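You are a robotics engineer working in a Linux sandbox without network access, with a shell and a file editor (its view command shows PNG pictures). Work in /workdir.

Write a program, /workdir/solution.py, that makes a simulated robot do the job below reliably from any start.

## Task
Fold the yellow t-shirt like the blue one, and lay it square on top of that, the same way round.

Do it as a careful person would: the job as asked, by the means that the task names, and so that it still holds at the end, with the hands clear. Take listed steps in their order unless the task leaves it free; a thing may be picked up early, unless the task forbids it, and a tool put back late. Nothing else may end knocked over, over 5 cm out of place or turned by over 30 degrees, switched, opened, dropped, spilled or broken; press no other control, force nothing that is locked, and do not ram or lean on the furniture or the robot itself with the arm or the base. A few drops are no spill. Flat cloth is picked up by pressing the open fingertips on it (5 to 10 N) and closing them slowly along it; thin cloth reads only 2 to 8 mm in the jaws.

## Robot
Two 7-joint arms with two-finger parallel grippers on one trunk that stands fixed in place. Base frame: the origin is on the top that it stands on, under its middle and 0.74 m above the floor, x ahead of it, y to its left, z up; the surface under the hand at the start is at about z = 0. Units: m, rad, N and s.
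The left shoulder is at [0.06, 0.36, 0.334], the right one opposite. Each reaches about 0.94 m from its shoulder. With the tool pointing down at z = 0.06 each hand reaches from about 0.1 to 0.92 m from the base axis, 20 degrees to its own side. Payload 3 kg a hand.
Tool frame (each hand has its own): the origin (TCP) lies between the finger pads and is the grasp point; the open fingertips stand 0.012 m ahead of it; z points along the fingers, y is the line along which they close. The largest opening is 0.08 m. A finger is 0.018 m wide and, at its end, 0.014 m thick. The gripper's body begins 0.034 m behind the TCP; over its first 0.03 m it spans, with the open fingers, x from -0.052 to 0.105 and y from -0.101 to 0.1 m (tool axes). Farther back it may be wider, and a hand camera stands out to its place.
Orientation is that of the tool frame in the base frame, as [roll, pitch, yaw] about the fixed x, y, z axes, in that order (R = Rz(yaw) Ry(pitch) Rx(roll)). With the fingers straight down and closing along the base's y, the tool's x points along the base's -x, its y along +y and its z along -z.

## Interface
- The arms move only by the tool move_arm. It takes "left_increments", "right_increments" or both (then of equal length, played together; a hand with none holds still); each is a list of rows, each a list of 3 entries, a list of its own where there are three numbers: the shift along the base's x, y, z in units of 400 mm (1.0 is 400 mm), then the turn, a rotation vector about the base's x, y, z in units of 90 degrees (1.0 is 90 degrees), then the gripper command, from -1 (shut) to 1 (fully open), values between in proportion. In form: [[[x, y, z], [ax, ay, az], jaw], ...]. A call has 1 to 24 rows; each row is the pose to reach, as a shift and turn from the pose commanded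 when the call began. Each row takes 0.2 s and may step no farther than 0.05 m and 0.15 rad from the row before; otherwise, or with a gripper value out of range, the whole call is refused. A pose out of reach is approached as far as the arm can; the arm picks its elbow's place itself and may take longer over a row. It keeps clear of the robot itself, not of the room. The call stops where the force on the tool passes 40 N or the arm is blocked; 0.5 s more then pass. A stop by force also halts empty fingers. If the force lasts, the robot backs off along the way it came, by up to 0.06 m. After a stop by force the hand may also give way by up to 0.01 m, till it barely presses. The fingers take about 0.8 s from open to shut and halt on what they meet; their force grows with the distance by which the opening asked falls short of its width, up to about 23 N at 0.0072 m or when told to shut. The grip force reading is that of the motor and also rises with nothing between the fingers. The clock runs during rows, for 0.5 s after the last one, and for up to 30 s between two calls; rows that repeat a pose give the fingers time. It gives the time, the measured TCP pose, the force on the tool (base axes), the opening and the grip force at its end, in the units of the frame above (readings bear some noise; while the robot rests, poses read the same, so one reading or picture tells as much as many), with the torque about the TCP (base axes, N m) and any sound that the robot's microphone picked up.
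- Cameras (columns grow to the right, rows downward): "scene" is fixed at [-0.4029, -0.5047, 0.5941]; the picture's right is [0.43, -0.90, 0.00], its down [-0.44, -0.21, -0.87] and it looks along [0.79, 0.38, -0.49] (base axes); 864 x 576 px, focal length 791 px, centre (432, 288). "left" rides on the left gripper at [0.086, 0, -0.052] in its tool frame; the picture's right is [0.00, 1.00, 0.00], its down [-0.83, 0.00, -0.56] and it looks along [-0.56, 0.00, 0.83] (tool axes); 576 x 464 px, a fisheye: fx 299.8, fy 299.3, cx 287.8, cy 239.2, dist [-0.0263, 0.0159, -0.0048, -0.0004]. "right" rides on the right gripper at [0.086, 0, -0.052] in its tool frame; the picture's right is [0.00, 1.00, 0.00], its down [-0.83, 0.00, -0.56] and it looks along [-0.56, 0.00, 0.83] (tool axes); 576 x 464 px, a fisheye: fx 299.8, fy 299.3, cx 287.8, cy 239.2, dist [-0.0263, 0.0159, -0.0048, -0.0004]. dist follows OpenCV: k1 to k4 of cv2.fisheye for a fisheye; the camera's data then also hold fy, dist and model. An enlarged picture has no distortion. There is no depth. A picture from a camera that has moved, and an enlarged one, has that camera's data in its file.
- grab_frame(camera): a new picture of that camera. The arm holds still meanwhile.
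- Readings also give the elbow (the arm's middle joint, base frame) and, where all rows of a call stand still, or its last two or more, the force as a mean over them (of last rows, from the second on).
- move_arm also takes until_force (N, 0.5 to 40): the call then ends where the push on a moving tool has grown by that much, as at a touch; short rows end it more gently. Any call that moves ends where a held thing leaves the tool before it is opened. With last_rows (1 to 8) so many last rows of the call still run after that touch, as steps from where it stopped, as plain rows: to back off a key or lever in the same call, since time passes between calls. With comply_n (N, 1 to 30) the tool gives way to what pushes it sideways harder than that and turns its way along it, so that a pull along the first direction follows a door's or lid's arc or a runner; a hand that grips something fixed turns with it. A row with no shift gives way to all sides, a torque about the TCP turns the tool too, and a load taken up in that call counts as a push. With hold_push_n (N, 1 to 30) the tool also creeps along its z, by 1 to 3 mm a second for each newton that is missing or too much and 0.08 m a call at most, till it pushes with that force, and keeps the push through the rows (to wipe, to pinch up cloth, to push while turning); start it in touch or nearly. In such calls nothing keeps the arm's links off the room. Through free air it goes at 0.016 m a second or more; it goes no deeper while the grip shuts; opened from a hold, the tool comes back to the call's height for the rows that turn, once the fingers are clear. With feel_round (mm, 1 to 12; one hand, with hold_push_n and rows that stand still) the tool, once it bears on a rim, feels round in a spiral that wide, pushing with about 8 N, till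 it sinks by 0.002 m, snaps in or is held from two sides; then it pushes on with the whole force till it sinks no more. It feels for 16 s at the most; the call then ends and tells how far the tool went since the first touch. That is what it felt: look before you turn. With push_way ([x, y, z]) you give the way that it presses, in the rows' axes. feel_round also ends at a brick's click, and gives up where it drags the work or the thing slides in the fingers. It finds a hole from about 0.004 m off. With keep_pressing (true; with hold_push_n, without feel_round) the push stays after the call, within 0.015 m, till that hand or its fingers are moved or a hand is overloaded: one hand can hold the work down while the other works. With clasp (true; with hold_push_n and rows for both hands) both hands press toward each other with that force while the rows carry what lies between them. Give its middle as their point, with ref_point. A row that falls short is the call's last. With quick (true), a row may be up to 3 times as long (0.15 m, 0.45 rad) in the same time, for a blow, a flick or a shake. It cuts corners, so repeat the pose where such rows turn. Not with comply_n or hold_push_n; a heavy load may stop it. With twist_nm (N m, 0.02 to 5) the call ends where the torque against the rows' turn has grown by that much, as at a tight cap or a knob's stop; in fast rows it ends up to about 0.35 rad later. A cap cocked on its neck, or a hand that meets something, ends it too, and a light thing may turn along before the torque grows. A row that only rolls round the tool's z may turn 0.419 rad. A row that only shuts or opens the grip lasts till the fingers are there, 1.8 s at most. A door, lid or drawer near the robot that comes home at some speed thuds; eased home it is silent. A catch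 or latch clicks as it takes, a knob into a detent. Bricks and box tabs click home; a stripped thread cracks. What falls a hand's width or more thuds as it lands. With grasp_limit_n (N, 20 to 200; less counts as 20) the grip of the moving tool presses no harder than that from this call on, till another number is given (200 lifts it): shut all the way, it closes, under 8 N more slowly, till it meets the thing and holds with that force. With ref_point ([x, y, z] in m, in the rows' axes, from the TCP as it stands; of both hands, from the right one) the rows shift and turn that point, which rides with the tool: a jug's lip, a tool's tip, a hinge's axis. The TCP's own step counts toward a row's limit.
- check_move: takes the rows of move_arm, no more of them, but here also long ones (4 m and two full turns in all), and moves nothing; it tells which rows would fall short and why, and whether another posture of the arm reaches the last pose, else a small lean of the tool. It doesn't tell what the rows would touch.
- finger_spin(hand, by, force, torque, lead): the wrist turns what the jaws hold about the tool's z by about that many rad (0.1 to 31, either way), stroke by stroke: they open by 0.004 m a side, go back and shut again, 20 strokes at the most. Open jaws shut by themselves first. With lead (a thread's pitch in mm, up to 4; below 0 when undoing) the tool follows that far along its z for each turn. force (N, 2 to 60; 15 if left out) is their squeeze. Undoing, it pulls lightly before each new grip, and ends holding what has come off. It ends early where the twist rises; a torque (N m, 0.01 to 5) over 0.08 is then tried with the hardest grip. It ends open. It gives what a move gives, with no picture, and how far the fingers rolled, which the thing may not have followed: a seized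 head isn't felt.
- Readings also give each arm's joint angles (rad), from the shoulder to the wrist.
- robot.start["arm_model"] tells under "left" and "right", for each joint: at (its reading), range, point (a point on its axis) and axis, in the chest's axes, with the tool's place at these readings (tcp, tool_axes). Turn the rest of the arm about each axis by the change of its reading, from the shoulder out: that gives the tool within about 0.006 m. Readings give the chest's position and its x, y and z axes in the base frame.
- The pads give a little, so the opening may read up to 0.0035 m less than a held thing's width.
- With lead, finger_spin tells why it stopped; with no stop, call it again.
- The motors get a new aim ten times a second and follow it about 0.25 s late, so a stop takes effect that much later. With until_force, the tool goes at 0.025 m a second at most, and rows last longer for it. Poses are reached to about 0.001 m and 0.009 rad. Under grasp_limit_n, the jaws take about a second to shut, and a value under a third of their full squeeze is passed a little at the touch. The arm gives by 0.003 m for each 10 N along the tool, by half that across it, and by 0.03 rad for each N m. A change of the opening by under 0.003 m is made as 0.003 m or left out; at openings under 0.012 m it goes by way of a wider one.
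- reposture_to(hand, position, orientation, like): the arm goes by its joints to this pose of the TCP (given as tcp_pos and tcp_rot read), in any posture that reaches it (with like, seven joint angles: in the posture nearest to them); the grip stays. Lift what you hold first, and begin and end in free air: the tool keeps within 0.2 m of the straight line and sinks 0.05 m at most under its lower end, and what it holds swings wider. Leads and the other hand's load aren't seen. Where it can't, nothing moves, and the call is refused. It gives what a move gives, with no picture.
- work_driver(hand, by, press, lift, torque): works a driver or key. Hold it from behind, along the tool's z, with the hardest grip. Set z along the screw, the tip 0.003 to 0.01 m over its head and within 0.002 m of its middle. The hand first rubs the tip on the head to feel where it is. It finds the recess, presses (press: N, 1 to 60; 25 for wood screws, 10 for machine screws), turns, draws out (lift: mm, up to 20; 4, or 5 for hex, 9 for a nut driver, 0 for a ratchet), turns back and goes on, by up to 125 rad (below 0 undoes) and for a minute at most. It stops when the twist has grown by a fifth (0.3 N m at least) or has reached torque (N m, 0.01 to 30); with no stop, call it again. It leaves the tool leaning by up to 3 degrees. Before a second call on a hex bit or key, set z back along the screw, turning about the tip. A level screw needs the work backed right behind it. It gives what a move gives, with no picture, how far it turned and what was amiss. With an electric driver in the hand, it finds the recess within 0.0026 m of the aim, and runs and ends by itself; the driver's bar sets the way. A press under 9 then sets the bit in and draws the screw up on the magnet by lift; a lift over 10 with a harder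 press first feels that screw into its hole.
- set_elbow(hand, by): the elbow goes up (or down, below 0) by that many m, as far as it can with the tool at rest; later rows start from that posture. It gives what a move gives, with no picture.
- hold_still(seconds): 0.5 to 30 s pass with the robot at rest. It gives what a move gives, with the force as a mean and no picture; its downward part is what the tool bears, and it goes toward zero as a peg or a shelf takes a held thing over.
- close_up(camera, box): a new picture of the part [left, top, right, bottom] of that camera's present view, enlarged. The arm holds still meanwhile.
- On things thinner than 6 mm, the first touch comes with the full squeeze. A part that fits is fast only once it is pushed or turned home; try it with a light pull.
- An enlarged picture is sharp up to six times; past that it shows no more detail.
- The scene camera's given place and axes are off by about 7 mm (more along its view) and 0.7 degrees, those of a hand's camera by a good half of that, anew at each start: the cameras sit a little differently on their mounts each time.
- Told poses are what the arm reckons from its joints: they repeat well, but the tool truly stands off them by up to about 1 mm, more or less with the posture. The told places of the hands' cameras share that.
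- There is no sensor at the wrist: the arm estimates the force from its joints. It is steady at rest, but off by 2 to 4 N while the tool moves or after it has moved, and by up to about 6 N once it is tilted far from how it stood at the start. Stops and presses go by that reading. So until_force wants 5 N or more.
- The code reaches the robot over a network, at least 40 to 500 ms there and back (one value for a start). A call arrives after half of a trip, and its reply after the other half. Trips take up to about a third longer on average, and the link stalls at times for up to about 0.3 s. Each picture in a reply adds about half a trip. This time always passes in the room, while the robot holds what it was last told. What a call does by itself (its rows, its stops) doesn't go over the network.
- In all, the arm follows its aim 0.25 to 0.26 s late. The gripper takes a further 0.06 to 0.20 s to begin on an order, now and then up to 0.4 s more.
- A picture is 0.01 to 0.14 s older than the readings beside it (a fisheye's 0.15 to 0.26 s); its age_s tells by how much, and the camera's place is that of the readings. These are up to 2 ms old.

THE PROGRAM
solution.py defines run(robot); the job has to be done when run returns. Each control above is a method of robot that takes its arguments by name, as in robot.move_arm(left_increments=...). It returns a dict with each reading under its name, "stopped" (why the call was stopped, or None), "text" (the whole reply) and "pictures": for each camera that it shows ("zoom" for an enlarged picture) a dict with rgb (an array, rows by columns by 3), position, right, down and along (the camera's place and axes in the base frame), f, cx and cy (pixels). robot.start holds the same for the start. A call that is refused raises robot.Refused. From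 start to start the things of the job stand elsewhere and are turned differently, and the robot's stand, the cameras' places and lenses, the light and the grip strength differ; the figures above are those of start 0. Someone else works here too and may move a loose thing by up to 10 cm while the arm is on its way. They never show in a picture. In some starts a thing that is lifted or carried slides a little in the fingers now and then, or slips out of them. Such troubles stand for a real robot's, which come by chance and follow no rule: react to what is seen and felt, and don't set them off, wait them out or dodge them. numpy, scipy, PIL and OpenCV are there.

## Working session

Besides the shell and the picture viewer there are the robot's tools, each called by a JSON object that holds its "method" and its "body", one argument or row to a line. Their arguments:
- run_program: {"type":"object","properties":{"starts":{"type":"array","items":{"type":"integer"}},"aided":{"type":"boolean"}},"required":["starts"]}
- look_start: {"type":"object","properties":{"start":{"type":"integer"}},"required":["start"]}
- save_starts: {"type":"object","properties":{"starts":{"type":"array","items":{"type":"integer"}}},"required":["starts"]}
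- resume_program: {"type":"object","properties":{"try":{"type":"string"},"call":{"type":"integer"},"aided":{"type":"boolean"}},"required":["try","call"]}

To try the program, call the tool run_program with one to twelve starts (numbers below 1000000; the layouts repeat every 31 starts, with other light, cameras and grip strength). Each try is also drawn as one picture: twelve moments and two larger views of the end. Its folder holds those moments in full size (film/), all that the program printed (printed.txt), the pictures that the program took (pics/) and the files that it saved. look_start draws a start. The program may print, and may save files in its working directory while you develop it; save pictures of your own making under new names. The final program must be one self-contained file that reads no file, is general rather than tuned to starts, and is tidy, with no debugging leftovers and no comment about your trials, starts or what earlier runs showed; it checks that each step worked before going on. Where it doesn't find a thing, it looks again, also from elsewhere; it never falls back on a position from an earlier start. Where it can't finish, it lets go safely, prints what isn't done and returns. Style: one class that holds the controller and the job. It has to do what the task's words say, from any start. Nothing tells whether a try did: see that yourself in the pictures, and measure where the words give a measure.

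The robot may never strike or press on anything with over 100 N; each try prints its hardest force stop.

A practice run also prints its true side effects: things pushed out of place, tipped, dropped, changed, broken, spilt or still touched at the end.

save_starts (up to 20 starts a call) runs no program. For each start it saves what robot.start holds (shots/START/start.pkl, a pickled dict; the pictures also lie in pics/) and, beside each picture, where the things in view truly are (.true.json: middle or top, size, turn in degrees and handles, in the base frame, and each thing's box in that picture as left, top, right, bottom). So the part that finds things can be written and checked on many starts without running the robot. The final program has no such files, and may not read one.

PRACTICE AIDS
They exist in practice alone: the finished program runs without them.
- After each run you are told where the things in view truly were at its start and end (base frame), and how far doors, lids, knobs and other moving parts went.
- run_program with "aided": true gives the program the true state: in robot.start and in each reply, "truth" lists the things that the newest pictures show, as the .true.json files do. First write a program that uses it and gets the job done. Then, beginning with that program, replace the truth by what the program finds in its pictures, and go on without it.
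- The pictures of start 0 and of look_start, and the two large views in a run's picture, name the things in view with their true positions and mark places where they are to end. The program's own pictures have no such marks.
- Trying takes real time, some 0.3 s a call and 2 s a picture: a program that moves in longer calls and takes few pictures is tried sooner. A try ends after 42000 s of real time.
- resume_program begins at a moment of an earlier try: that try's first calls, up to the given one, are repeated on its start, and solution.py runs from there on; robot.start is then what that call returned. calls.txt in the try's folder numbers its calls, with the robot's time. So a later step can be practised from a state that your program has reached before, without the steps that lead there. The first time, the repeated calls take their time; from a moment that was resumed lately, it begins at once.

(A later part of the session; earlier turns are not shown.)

```bash
cd /workdir; cat src/40_job.py
```

```text
    # ---------------------------------------------------------------- looking

    def survey(self):
        """Find the pile and the shirt, from other places too if need be, and map the table."""
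        for over in (None, (0.4, 0.1), (0.3, 0.55), (0.3, -0.55)):
            self.park(over)
            pictures = {h: self.photo(h) for h in HANDS}
            shirt = self.yellow(np.where(MAP[..., 1:] > 0, *(self.top_view(pictures[h], 0.01) for h in HANDS)))
            piles = [(abs(pile.middle[1] - self.pose[h][1]), pile) for h in HANDS if (pile := self.find_pile(pictures[h]))]
            if piles:
                self.pile = min(piles, key=lambda found: found[0])[1]
            if shirt.any() and (piles or self.pile and self.beyond(self.pile, MAP[shirt]).min() < 0):
                self.shirt_at = MAP[shirt].mean(0)
                self.map_table(pictures)
                self.trace("survey", table=self.table, walls=self.walls, pile=np.hstack(self.pile), shirt=self.shirt_at)
                return
        raise Trouble("the yellow shirt or the blue one is not to be seen")

    def close_look(self, place):
        """A sharp picture from above a place."""
        hand = self.park(place)
        self.trace("look", hand=hand)
        return self.robot.close_up(camera=hand, box=[108, 20, 468, 380])["pictures"]["zoom"]

    def look(self, height=0.004):
        """A sharp picture of the shirt, and its patch on the map."""
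        for _ in range(3):
            picture, expected = self.close_look(self.shirt_at), self.shirt_at
            view = self.top_view(picture, height)
            mask = self.yellow(view)
            self.trace("view", view=view)
            if not mask.any():
                self.survey()
                continue
            self.shirt_at = MAP[mask].mean(0)
            if np.linalg.norm(self.shirt_at - expected) < 0.1:
                return picture, mask
        raise Trouble("the shirt is not to be seen whole")

    def within(self, mask, point, inset):
        """The point of a patch nearest to one given that lies inset from its rim and clear of the table's edge."""
        points = MAP[(ndimage.distance_transform_edt(mask) * CELL >= inset) & (MAP[..., 0] < self.table[0] - 0.025)]
        if not len(points):
            raise Trouble("no part of the shirt lies where it can be pinched")
        return points[np.argmin(np.linalg.norm(points - point, axis=1))]

    def corner_near(self, mask, point, way):
        """The shirt's corner that points that way near a point."""
        near = mask & (np.linalg.norm(MAP - point, axis=2) < 0.045) & (MAP[..., 0] < self.table[0])
        return self.tip_of(near, way)[0] if near.any() else point

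    # ------------------------------------------------------------ spreading out

    def hang_length(self, hand):
        """How far the shirt hangs below a hand, as the other hand's camera sees it."""
        picture, top = self.photo(OTHER[hand]), self.pose[hand][:3]
        across = np.r_[left_of(unit(top[:2] - picture["position"][:2])), 0]
        drop, aside = np.meshgrid(np.arange(0, top[2] + 0.03, CELL), np.arange(-0.2, 0.2, CELL), indexing="ij")
        mask = self.yellow(self.sample(picture, top + aside[..., None] * across - drop[..., None] * [0, 0, 1]))
        if not mask.any():
            raise Trouble("the shirt does not hang from the hand")
        return min(drop[mask].max(), 0.5)

    def take_lowest(self, hand):
        """Let the shirt hang from a hand, trail its lowest end onto the table and pinch that with the other hand."""
        other, side, spot = OTHER[hand], SIDE[hand], self.free_spot()
        held, idle = self.pose[hand], self.pose[other]
        watch = self.at(other, spot + [0.02, -side * 0.3], 0.34, side * np.pi / 2, tilt=-0.3, opening=0.08)
        aside = self.at(other, (max(idle[0], 0.36), -side * max(-side * idle[1], -side * watch[1])), max(idle[2], 0.32))
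        yaw = np.clip(held[3] * -side, 0.0, 2.0) * -side
        self.go({hand: [self.at(hand, 0.7 * held[:2] + 0.3 * spot, max(0.3, held[2])), self.at(hand, spot, 0.55, yaw)],
                 other: [aside, watch]}, [LOOSE, HOLDING])
        length = self.hang_length(hand)
        self.trace("state", length=length)
        self.go({hand: [self.at(hand, spot, min(length + 0.02, 0.54)),
                        self.at(hand, spot + [0.03, side * 0.25], max(length - 0.21, 0.1))],
                 other: [self.at(other, spot + [0.02, -side * 0.26], 0.32, tilt=0.0),
                         self.at(other, spot + [0.02, -side * 0.07], 0.24, tilt=0.25)]}, [LOOSE, HOLDING], 0.035)
        view = self.top_view(self.photo(other), 0.004)
        mask = self.yellow(view) & (np.linalg.norm(MAP - spot, axis=2) < 0.2)
        if not mask.any():
            raise Trouble("the shirt's end did not reach the table")
        tip, out = self.tip_of(mask, [0, -side])
        self.trace("tip", view=view, points=[tip])
        self.take(({other: Grip(tip - 0.018 * out, left_of(out), 0.04, anchored=False)}, {}))
        return length

    def hand_over_hand(self, hand, from_corner):
        """Work on to a cuff and the opposite hem corner, and lay the shirt down from those."""
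        for turn in range(6):
            if self.take_lowest(hand) > 0.42 and (turn or from_corner):
                middle = 1.5 * self.free_spot()[1]
                self.go({h: [self.at(h, self.pose[h], 0.15 + self.pose[h][2] / 2),
                             self.at(h, (0.42, middle + SIDE[h] * 0.2), 0.37)] for h in HANDS}, [LOOSE, HOLDING])
                span = self.stretch()
                if span > 0.43:
                    cloth = [(0, left) for left in (-span / 2, -0.1, 0, 0.1, span / 2)] + [(0.23, -0.1), (0.23, 0.1)]
                    spot = self.find_spot(span, cloth, [(0.26, 0)])
                    self.lay(spot, span - 0.01, 0.26)
                    self.shirt_at = spot[0] + 0.1 * along(spot[1])
                    return
            self.release([hand], 0.07)
            hand = OTHER[hand]
        raise Trouble("the shirt does not come to hang by its corners")

    def shake_out(self):
        """Pick the shirt up by any end and get it by two opposite corners."""
        self.survey()
        _, mask = self.look(0.012)
        neck = max((1, -1), key=lambda neck: -abs(self.side_spot(neck)[0][1] + 0.2 * neck))
        inside = self.beyond(self.pile, MAP)
        if (mask & (inside < -0.05)).any():
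            place = self.within(mask, self.pile.middle, 0.005)
            grips = [Grip(place, along(self.pile.heading + turn), 0.05, PILE_TOP + 0.006, False) for turn in (0, 1.57)]
        else:
            tips = (self.tip_of(mask & (inside > 0.02), along(angle)) for angle in np.arange(0, 6.2, 0.5))
            grips = [Grip(self.within(mask, tip - 0.02 * out, 0.005), left_of(out), 0.05, 0.002, False) for tip, out in tips]

        def cost(option):
            hand, grip = option
            return (self.reach(hand, grip.place) + max(0, 0.06 - self.room_at(grip.place)[0]) - 0.02 * neck * SIDE[hand]
                    + max(0, grip.place[0] - self.table[0] + 0.05) + 0.01 * self.chance.random())

        taken = self.take(*(({hand: grip}, {}) for hand, grip in sorted(product(HANDS, grips), key=cost)[:6]))
        self.hand_over_hand(*taken, from_corner=False)

    def side_spot(self, neck):
        """The spot for the shirt laid down from one side, with its neck to the left (1) or right (-1)."""
        body = [(outward, neck * left) for outward in (0, 0.22) for left in (-0.19, -0.1, 0, 0.1, 0.2)]
        return self.find_spot(0.35, body + [(0.3, neck * 0.11)])

    def turn_over(self, shoulder, hem, span=None):
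        """Lift the shirt by a shoulder and the hem on that side, and trail it down with that side nearest.

        Without a span, the distance for the hands is found by feel."""
        neck = np.sign(shoulder.place[1] - hem.place[1])
        grips = dict(zip(HANDS, (shoulder, hem)[::int(neck)]))
        spot = self.side_spot(neck)
        apart = grips["left"].place - grips["right"].place
        turn = wrap(spot[1] + np.pi / 2 - heading(apart))
        way = self.laying(spot, span or min(np.linalg.norm(apart), 0.34), 0.3 if span else 0.34, turn)
        for h in HANDS:
            way[h].insert(0, (*(0.6 * grips[h].place + 0.4 * np.array(way[h][0][:2])), 0.2, 0.4 * turn))
        route = self.take((grips, way))
        if span:
            self.set_down(route)
        else:
            self.follow({h: poses[:2] for h, poses in route.items()})
            self.lay(spot, self.stretch(), 0.34)
        self.shirt_at = spot[0] + 0.13 * along(spot[1])

    def shoulder_grip(self, lie, mask):
        return Grip(self.within(mask, lie.collar + [0.045, 0.103] @ lie.frame, 0.012), lie.frame[1], 0.04, anchored=False)

    def open_out(self):
        """From the slanting lie, lift the far shoulder and its hem corner; the neck is to end where both hands reach it."""
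        for _ in range(3):
            self.survey()
            _, mask = self.look()
            lie = self.fit_slanting(mask)
            self.trace("slanting", shape=lie.shape, error=lie.error, lines=[lie.corners])
            if lie.error > 0.012 or abs(lie.shape[4]) > 0.6 or lie.shape[5] < 0.6:
                break
            tip, out = self.tip_of(mask, unit(lie.corners[0] - lie.corners[-1]))
            hem = Grip(tip - 0.013 * out, left_of(out), 0.04, anchored=False)
            neck = np.sign(lie.collar[1] - tip[1])
            if neck * self.side_spot(neck)[0][1] < 0.11:
                self.turn_over(self.shoulder_grip(lie, mask), hem)
                return
            hand = HANDS[int(neck < 0)]
            self.take(({hand: hem}, {}))
            self.hand_over_hand(hand, from_corner=True)
        raise Mess("the shirt does not lie spread between its corners")

    def lay_flat(self):
        """Turn the shirt over till it lies flat on its face with the near side folded in; gives how it lies."""
        for _ in range(6):
            picture, mask = self.look()
            lie = self.fit_flat(mask)
            front = self.neckline(picture, lie.collar, lie.frame, 0.004, (0.3, 1.45))[0]
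            near_top, near_hem, _, far_hem, near_length, far_length, _, _ = lie.shape
            self.trace("lie", shape=lie.shape, error=lie.error, front=front, lines=[lie.corners])
            if lie.error > 0.014:
                break
            clean = lie.error < 0.006 and min(near_length, far_length) > 0.385
            if clean and front < 0.62 and 0.075 < near_top < 0.112 and 0.2 < near_hem + far_hem < 0.255:
                return lie, mask
            shoulder, out = self.shoulder_grip(lie, mask), unit(lie.corners[1] - lie.corners[0])
            corner = self.corner_near(mask, lie.corners[1], out + lie.frame[0])
            hem = self.within(mask, corner - 0.048 * out - 0.014 * lie.frame[0], 0.011)
            span = np.clip(np.linalg.norm(shoulder.place - hem), 0.345, 0.36) + 0.005 if clean else None
            self.trace("grips", points=[shoulder.place, hem])
            self.turn_over(shoulder, Grip(hem, out, 0.04, anchored=False), span)
        raise Mess("the shirt does not come to lie flat")

    # ------------------------------------------------------------------ folding

    def fold_side(self):
        """With the shirt flat on its face, fold the far hem corner and sleeve in to the blue shirt's width."""
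        lie, mask = self.lay_flat()
        down = unit(lie.corners[0] - lie.corners[-1])
        out = left_of(down) * np.sign(lie.frame[1] @ left_of(down))
        top = lie.collar + [0.03, np.clip(WIDTHS[0] - lie.shape[0], 0.085, 0.1)] @ lie.frame
        crease = unit(lie.corners[0] + WIDTHS[1] * out - top)
        out = unit(out - (out @ crease) * crease)
        corner = self.corner_near(mask, lie.corners[1], out + down)
        pair = [Grip(self.within(mask, lie.corners[4], 0.016), out, 0.032),
                Grip(self.within(mask, corner - 0.009 * out - 0.014 * down, 0.006), out, 0.032)]
        grips, way = dict(zip(HANDS, sorted(pair, key=lambda grip: -grip.place[1]))), {}
        for h, grip in grips.items():
            held = grip.place - grip.gap / 2 * out
            radius = (held - top) @ out
            height = 0.028 if grip is pair[0] else 0.022
            way[h] = self.and_off([(*(held - (radius * (1 - c) + 0.006 * (c < 0)) * out), height + s * max(radius, 0.02), 0)
                                   for c, s in ((0.55, 0.55), (0.0, 0.9), (-0.65, 0.55), (-1.0, 0.0))])
        self.trace("fold", points=[g.place for g in pair], lines=[[top, top + 0.4 * crease]])
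        self.put(self.take((grips, way)))
        self.collar = heading(-down)

    def tuck_in(self):
        """Fold in what still sticks out at the strip's sides; gives the strip and its patch."""
        for _ in range(4):
            _, mask = self.look(0.006)
            strip = self.fit_box(mask, self.collar)
            rim, across = self.outline(mask), along(strip.heading + np.pi / 2)
            aside = (rim - strip.middle) @ across
            tip, over = rim[np.argmax(np.abs(aside))], np.abs(aside).max() - strip.width / 2
            self.trace("strip", box=np.hstack(strip), over=over, lines=[self.rim_of(strip)])
            if not (0.38 < strip.length < 0.45 and 0.155 < strip.width < 0.21):
                break
            if over < 0.015:
                return strip, mask
            out = across * np.sign((tip - strip.middle) @ across)
            grip = Grip(self.within(mask, tip - 0.011 * out, 0.008), out, 0.032)
            held = grip.place - 0.016 * out
            travel = (held - strip.middle) @ out - strip.width / 2 + np.clip(1.7 * over, 0.04, 0.09)
            way = self.and_off([(*(held - share * travel * out), 0.033 + rise * travel, 0)
                                for share, rise in ((0.15, 0.2), (0.45, 0.35), (0.8, 0.2), (1.0, 0.0))])
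            self.put(self.take(*self.either_hand(grip, way)))
        raise Mess("the shirt's sides are not folded in neatly")

    def fold_in_half(self):
        """Carry the strip's shoulders over to its hem, having drawn it in till both hands reach that far."""
        strip, mask = self.tuck_in()
        out = along(strip.heading)
        across = left_of(out) * np.sign(-out[1])
        depth, side = MAP[mask] @ out, MAP[mask] @ across
        last, first = np.percentile(depth, [1, 99.8])
        lines = np.percentile(side[np.abs(depth - first + 0.06) < 0.015], [1, 99]) + [0.02, -0.02]
        shoulders = [depth[np.abs(side - line) < 0.006].max() for line in lines]
        hem_ends = np.percentile(side[depth < last + 0.05], [1, 99])
        hem = last * out + hem_ends.mean() * across
        near, options = HANDS[int(hem[1] < 0)], []
        for limit, hands in product((0.27, 0.21), ((OTHER[near], near), (near, OTHER[near]))):
            pull = max(abs(hem[1]) - limit, 0.0) / abs(out[1])
            fold, grips, ways = (first + last) / 2 + pull - 0.009, {}, {}
            for h, line, shoulder in zip(hands, lines, shoulders):
                grips[h] = Grip((shoulder - 0.012) * out + line * across, out, 0.036, 0.002)
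                radius = shoulder - 0.028 + pull - fold
                stations = [(radius - 0.7 * pull - 0.015, 0.075, 0), (radius - 0.045, 0.13, 0)]
                stations += [(c * radius, 0.03 + s * radius, (1 - c) / 2)
                             for c, s in ((-0.1, 0.86), (-0.55, 0.58), (-0.9, 0.2), (-1.0, 0.0))]
                ways[h] = self.and_off([(*((fold + ahead) * out + (line + share * (hem_ends.mean() - lines.mean())) * across),
                                         height, 0) for ahead, height, share in stations])
            options.append((grips, ways))
        self.trace("half", hem=hem, length=first - last, points=[g.place for g in grips.values()])
        route = self.take(*options)
        hem += ((sum(route[h][-2, :2] - ways[h][-2, :2] for h in HANDS) / 2) @ out + pull) * out
        self.follow({h: poses[:3] for h, poses in route.items()}, 0.03)
        shift = self.hem_shift(OTHER[near], hem, out, np.ptp(hem_ends))
        self.put({h: poses[3:] + np.outer([0.6, 1, 1, 1], np.r_[shift, np.zeros(5)]) for h, poses in route.items()})
        self.shirt_at, self.collar = hem + 0.1 * out, heading(-out)

    def hem_shift(self, hand, hem, out, width):
        """How far the middle of the strip's hem lies from where it is expected."""
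        view = self.top_view(self.photo(hand), 0.004)
        ahead, aside = ((MAP[self.yellow(view)] - hem) @ axes_of(heading(out))).T
        near = (np.abs(ahead) < 0.09) & (np.abs(aside) < 0.14)
        if near.sum() < 300:
            return np.zeros(2)
        end = np.percentile(ahead[near], 3)
        sides = np.percentile(aside[near & (ahead < end + 0.05)], [1, 99])
        shift = np.clip([end, sides.mean() * (abs(np.ptp(sides) - width) < 0.02)], -0.04, 0.04)
        self.trace("hem", view=view, end=end, sides=sides, width=width, points=[hem, hem + axes_of(heading(out)) @ shift])
        return axes_of(heading(out)) @ shift

    # ----------------------------------------------------------------- stacking

    def inspect(self, level):
        """The folded shirt and its patch, having seen that it is neat and shows its collar."""
        picture, mask = self.look(level + 0.012)
        box = self.fit_box(mask, self.collar)
        self.collar = box.heading
        frame = -axes_of(box.heading).T
        front, offset = self.neckline(picture, box.middle - (box.length / 2 + 0.008) * frame[0], frame, level + 0.018)
        over, fill = self.beyond(box, self.outline(mask)).max(), mask.sum() * CELL ** 2 / (box.length * box.width)
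        self.trace("packet", box=np.hstack(box), front=front, offset=offset, over=over, fill=fill, lines=[self.rim_of(box), self.rim_of(self.pile)])
        if not (0.17 < box.length < 0.26 and 0.15 < box.width < 0.23 and over < 0.04):
            raise Mess("the shirt is not folded neatly")
        return box, mask

    def find_stage(self, box):
        """The best place beside the pile for the folded shirt to lie with a corner of its fold toward the pile."""
        found = []
        for side, bearing in product((1, -1), np.arange(0, 2 * np.pi, 0.06)):
            corner, way = np.array([-box.length, side * box.width]) / 2, along(bearing)
            ray = self.pile.middle - np.outer(np.arange(0.1, 0.3, 0.004), way)
            start = ray[np.argmax(self.beyond(self.pile, ray) > 0.05)]
            stage = box._replace(middle=start - np.linalg.norm(corner) * way, heading=bearing - heading(corner))
            turn = wrap(stage.heading - box.heading)
            rims = np.vstack([self.rim_of(box._replace(middle=box.middle + share * (stage.middle - box.middle),
                                                       heading=box.heading + share * turn)) for share in (0.4, 0.7, 1)])
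            cost = 0.1 * abs(wrap(stage.heading - self.pile.heading)) + 10 * max(0, 0.025 - self.room_at(rims).min())
            cost += 2 * np.max([0, 0.06 - rims[:, 0].min(), rims[:, 0].max() - self.table[0],
                                self.table[1] - rims[:, 1].min(), rims[:, 1].max() - self.table[2]])
            cost += 0.5 * min(self.reach(h, stage.middle) for h in HANDS) + 2 * max(0, 0.2 - np.linalg.norm(stage.middle))
            cost += 0.5 * min(self.reach(h, start) + self.reach(h, self.pile.middle + 0.11 * way) for h in HANDS)
            found.append((cost, stage))
        cost, stage = min(found, key=lambda option: option[0])
        self.trace("stages", best=np.array([[cost, *stage.middle, wrap(stage.heading - self.pile.heading)]]))
        return stage

    def climb(self, box, mask):
        """Draw the folded shirt onto the pile by the nearest corner of its fold."""
        corner = min(self.rim_of(box)[2:5:2], key=lambda point: np.linalg.norm(point - self.pile.middle))
        out = unit(corner - box.middle)
        tip = self.corner_near(mask, corner, out)
        grip = Grip(tip - 0.014 * out, out, 0.04, 0.003)
        held, onward = grip.place - 0.017 * out, unit(self.pile.middle - tip)
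        end = self.pile.middle + (np.linalg.norm(held - box.middle) + 0.003) * onward
        turn = wrap(heading(onward) - heading(out))
        way = self.and_off([(*(held + 0.012 * onward), 0.06, 0), (*(held + 0.055 * onward), 0.085, turn),
                            (*self.pile.middle, 0.078, turn), (*end, 0.066, turn)])
        self.put(self.take(*self.either_hand(grip, way)), 0.022)
        self.shirt_at = self.pile.middle

    def stack(self):
        """Slide the folded shirt up to the pile and draw it on, corner first."""
        self.survey()
        box, mask = self.inspect(0.0)
        for _ in range(3):
            stage = self.find_stage(box)
            self.slide(box, stage, 0.003, 7.0)
            self.collar = stage.heading
            self.pile = self.find_pile(self.close_look(self.pile.middle)) or self.pile
            box, mask = self.inspect(0.0)
            self.trace("staged", pile=np.hstack(self.pile), off=box.middle - stage.middle, turn=wrap(box.heading - stage.heading))
            gap = self.beyond(self.pile, self.rim_of(box)).min()
            if np.linalg.norm(box.middle - stage.middle) < 0.04 and abs(wrap(box.heading - stage.heading)) < 0.25 and gap > 0.025:
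                self.climb(box, mask)
                return
        raise Trouble("the shirt does not come to lie beside the pile")

    def square_up(self):
        """Slide and turn the shirt on the pile till their edges agree."""
        for _ in range(5):
            box, _ = self.inspect(PILE_TOP)
            shift, turn = self.pile.middle - box.middle, wrap(self.pile.heading - box.heading)
            self.trace("square", shift=shift, turn=turn)
            if np.linalg.norm(shift) > 0.09:
                raise Mess("the shirt is not on the pile")
            if np.linalg.norm(shift) < 0.009 and abs(turn) < 0.07:
                return
            self.slide(box, box._replace(middle=box.middle + shift + np.clip(0.6 * shift, -0.008, 0.008),
                                         heading=box.heading + turn + np.clip(turn, -0.2, 0.2)), PILE_TOP + 0.006, 4.5)
            self.collar = box.heading + 0.8 * turn
        raise Trouble("the shirt does not lie square on the pile")

    # ------------------------------------------------------------------ the job

    def work(self, rounds=4):
        """Go through the steps; one that fails is tried again, and a shirt out of shape is begun anew."""
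        steps = (self.shake_out, self.open_out, self.fold_side, self.fold_in_half, self.stack, self.square_up)
        done = failures = 0
        while done < len(steps):
            try:
                steps[done]()
                done, failures = done + 1, 0
            except (Trouble, self.robot.Refused) as trouble:
                self.trace("state", "TROUBLE", steps[done].__name__, trouble)
                self.let_go()
                failures += 1
                if isinstance(trouble, Mess) or failures > 2:
                    rounds -= 1
                    if not rounds:
                        print(f"Not done: the yellow shirt is not folded and laid on the blue one ({trouble}).")
                        return
                    done = failures = 0
        print("Done: the yellow shirt lies folded on the blue one.")
```

```bash
cd /workdir; cat dev/build.sh dev/devbase.py dev/e12.py dev/e13.py; ls dev runs | head -150
```

```text
#!/bin/sh
# build.sh [experiment.py]: core for offline tests, and solution.py
cd /workdir; cat src/[0-9]*.py > tmp/core.py
[ -n "$1" ] && cat tmp/core.py dev/devbase.py "$1" > solution.py && python -m py_compile solution.py
true


import os, time, pickle


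class Dev(ShirtFolder):
    def __init__(self, robot):
        self.t0 = time.time()
        self.S = int(os.getcwd().split('start')[-1].split('_')[0]) if 'start' in os.getcwd() else 0
        self.tee = None
        self.nshot = 0
        super().__init__(robot)
        for h in HANDS:
            if robot.start[h + '_width'] < 0.02:
                self.opening[h] = 0.0
        self.read(robot.start)

    def trace(self, *words, **things):
        np.set_printoptions(precision=3, suppress=True, linewidth=250)
        s = self.state
        view, pts, lines = things.pop('view', None), things.pop('points', ()), things.pop('lines', ())
        if view is not None:
            self.view = view
        if words[0] == 'look':
            self.photo(things.pop('hand'))
            return
        if words[0] == 'view':
            self.shot_y = self.shirt_at[1]
            return
        if words[0] in ('tip', 'hem'):
            self.shot_y = pts[0][1]
        if words[0] == 'stages':
            self.late = True
        if words[0] in ('spot', 'pile', 'floor', 'fits') and not getattr(self, 'verbose', False):
            return
        if view is not None or len(pts) or len(lines):
            self.shot(words[0], self.view, pts, lines)
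        if words and words[0] in ('pinched', 'state', 'hanging'):
            words += tuple(f"{h[0]}:{self.pose[h][:6]} F{s[h+'_ft_force']} w={s[h+'_width']} q={np.round(s[h+'_joint angles'],1).tolist()}" for h in HANDS)
        with open('log.txt', 'a') as f:
            print(f"{s['time']:6.1f} {time.time()-self.t0:5.0f}", *words, *(f"{k}={np.round(v,3) if isinstance(v,(float,np.floating,np.ndarray)) else v}" for k, v in things.items()), file=f)

    def photo(self, hand):
        r = self.robot.grab_frame(camera=hand)
        self.state = dict(self.state, time=r.get('time', self.state['time']))
        for t in r.get('truth', []):
            if 'yellow' in t['name']:
                self.tee = t
                if t.get('own_corners') == getattr(self, 'last_corners', None):
                    continue
                self.last_corners = t.get('own_corners')
                c = np.array(t['own_corners']); a, b = c[1] - c[0], np.array(t['neck']) - c[0]
                self.trace(f'<{hand}>', 'cross', round(a[0] * b[1] - a[1] * b[0], 3), t.get('own_corners'), 'neck', t.get('neck'), 'open', t.get('lies_open'), 'top', t['top_z'], {k: v for k, v in t.items() if k not in ('name', 'centre', 'corners', 'top_z', 'own_corners', 'lies_open', 'neck', 'box')} or '')
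            elif 'folded' in t['name'] and getattr(self, 'late', False):
                self.trace('   ', t['name'], t['centre'], {k: v for k, v in t.items() if 'deg' in k or 'turn' in k or 'yaw' in k})
        return r['pictures'][hand]

    def send(self, rows, **options):
        r = super().send(rows, **options)
        if r['stopped']:
            self.trace('STOP', r['stopped'][:140])
        return r

    def ease(self, route, stiffness, rounds):
        r = super().ease(route, stiffness, rounds)
        if r[2] > 0.008 and rounds > 2:
            ch = {h: np.vstack([self.pose[h], p]) for h, p in r[0].items()}
            n = len(next(iter(ch.values()))) - 1
            f = self.faults({h: self.spread(c, np.full(n, 8))[None] for h, c in ch.items()})[0].reshape(n, 8, -1).max(1)
            names = [h[0] + '.' + k for h in HANDS if h in ch for k in 'joint lag wall mast foot table self'.split()] + ['arms']
            self.trace('  faults', [(int(i), names[j], round(float(f[i, j]), 3)) for i, j in zip(*np.nonzero(f > 0.006))], {h: np.round(p[[0, -1], :6], 2).tolist() for h, p in r[0].items()})
        return r

    def shot(self, tag, view, pts=(), lines=()):
        im = np.ascontiguousarray(view[::-1, ::-1])
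        px = lambda p: (int(round((MAP[0, -1, 1] - p[1]) / CELL)), int(round((MAP[-1, 0, 0] - p[0]) / CELL)))
        for x in np.arange(0.1, 0.71, 0.1):
            for y in np.arange(-0.9, 0.91, 0.1):
                cv2.circle(im, px((x, y)), 1 if abs(y) > .01 else 2, (255, 255, 255), -1)
        for i, p in enumerate(pts):
            cv2.circle(im, px(p), 3, [(255, 0, 0), (0, 255, 0), (0, 0, 255), (255, 0, 255), (0, 255, 255)][i % 5], -1)
        for l in lines:
            cv2.polylines(im, [np.array([px(p) for p in l])], True, (0, 255, 255), 1)
        c = px((0, getattr(self, 'shot_y', -0.35)))[0]
        self.nshot += 1
        cv2.imwrite(f'v{self.nshot:02d}_{tag}.png', im[40:-10, max(c - 210, 0):c + 210, ::-1])


class Enough(Exception):
    pass


class Timed(Dev):
    def shake_out(self):
        if self.state['time'] > 230:
            raise Enough
        super().shake_out()


def run(robot):
    x = Timed(robot)
    try:
        x.work(3)
    except Enough:
        x.trace('enough')
    x.park()
    for h in HANDS:
        x.photo(h)


class X(Dev):
    def job(self):
        kind = {17: 'base', 48: 'in', 79: 'roll', 110: 'elbow', 141: 'light', 172: 'base'}[self.S]
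        self.survey()
        _, mask = self.look(0.012)
        tip, out = self.tip_of(mask, [0.45, -0.9])
        h = 'right'
        rng = np.random.default_rng(self.S)
        yaw0 = heading(tip - self.shoulder(h))
        tilt = 0.3 if kind == 'in' else 0.0
        self.go({h: [self.between(h, self.pose[h], self.at(h, tip, 0.1, yaw0)), self.at(h, tip, 0.1, yaw0, tilt, 0.04)]}, [LOOSE, AIMING])
        if kind == 'elbow':
            r = self.read(self.robot.set_elbow(hand=h, by=-0.1))
            self.trace('elbow', r['right_elbow'], r['text'][:200])
        for n in range(16):
            place = tip - rng.uniform(0.015, 0.035) * out + rng.uniform(-0.012, 0.012) * left_of(out)
            pose = self.at(h, place, 0.026, yaw0 + rng.uniform(-0.4, 0.4), tilt, 0.04)
            pose[5] = 0.08 if kind == 'roll' else 0
            self.follow({h: [pose]})
            idle = self.state[h + '_ft_force'][2]
            goal = pose.copy(); goal[2] = 0.0165
            self.send({h: self.spread(np.array([self.pose[h], goal]), [3])})
            seq, target = [], 3.5 if kind == 'light' else 7
            drop = 0.003 if kind != 'light' else 0.002
            for _ in range(4):
                r = self.send({h: self.pose[h] - np.outer([0.6, 1.0], [0, 0, drop, 0, 0, 0, 0])})
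                push = self.state[h + '_ft_force'][2] - idle
                seq.append((round(float(self.pose[h][2]) * 1000, 1), round(float(push), 1)))
                if r['stopped']:
                    break
                drop = np.clip((target - push) * 0.0003, -0.003, 0.003) + 0.0003
            self.trace(kind, seq, np.round(self.state[h + '_joint angles'], 1).tolist())
            self.follow({h: [self.pose[h] + [0, 0, 0.012, 0, 0, 0, 0]]})


def run(robot):
    x = X(robot)
    try:
        x.job()
    except Trouble as e:
        x.trace('state', 'TROUBLE', e)
dev:
base.py
build.sh
devbase.py
dry.py
dryall.py
dryall.sh
dryearly.py
e1.py
e10.py
e11.py
e12.py
e13.py
e2.py
e3.py
e4.py
e5.py
e6.py
e7.py
e8.py
e9.py
held.py
kin.py
lg.sh
lies.py
m.py
mock.py
presses.py
synth.py
synth2.py
vis.py

runs:
002_start1
004_start7
005_start0
005_start1
005_start10
005_start11
005_start2
005_start3
005_start4
005_start5
005_start6
005_start7
005_start8
005_start9
006_start12
006_start13
006_start14
006_start15
006_start16
006_start17
006_start18
006_start19
006_start20
006_start21
007_start22
007_start23
007_start24
007_start25
007_start26
007_start27
007_start28
007_start29
007_start30
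008_start7
009_start16
009_start17
009_start18
009_start30
009_start5
009_start9
010_start16
010_start17
011_start16
011_start17
011_start18
011_start30
011_start5
011_start9
012_start16
012_start17
012_start28
012_start30
012_start5
012_start9
013_start16
014_start17
015_start5
016_start17
017_start17
018_start17
019_start17
020_start17
021_start0
021_start14
021_start17
021_start26
021_start28
021_start8
022_start110
022_start141
022_start17
022_start172
022_start48
022_start79
```

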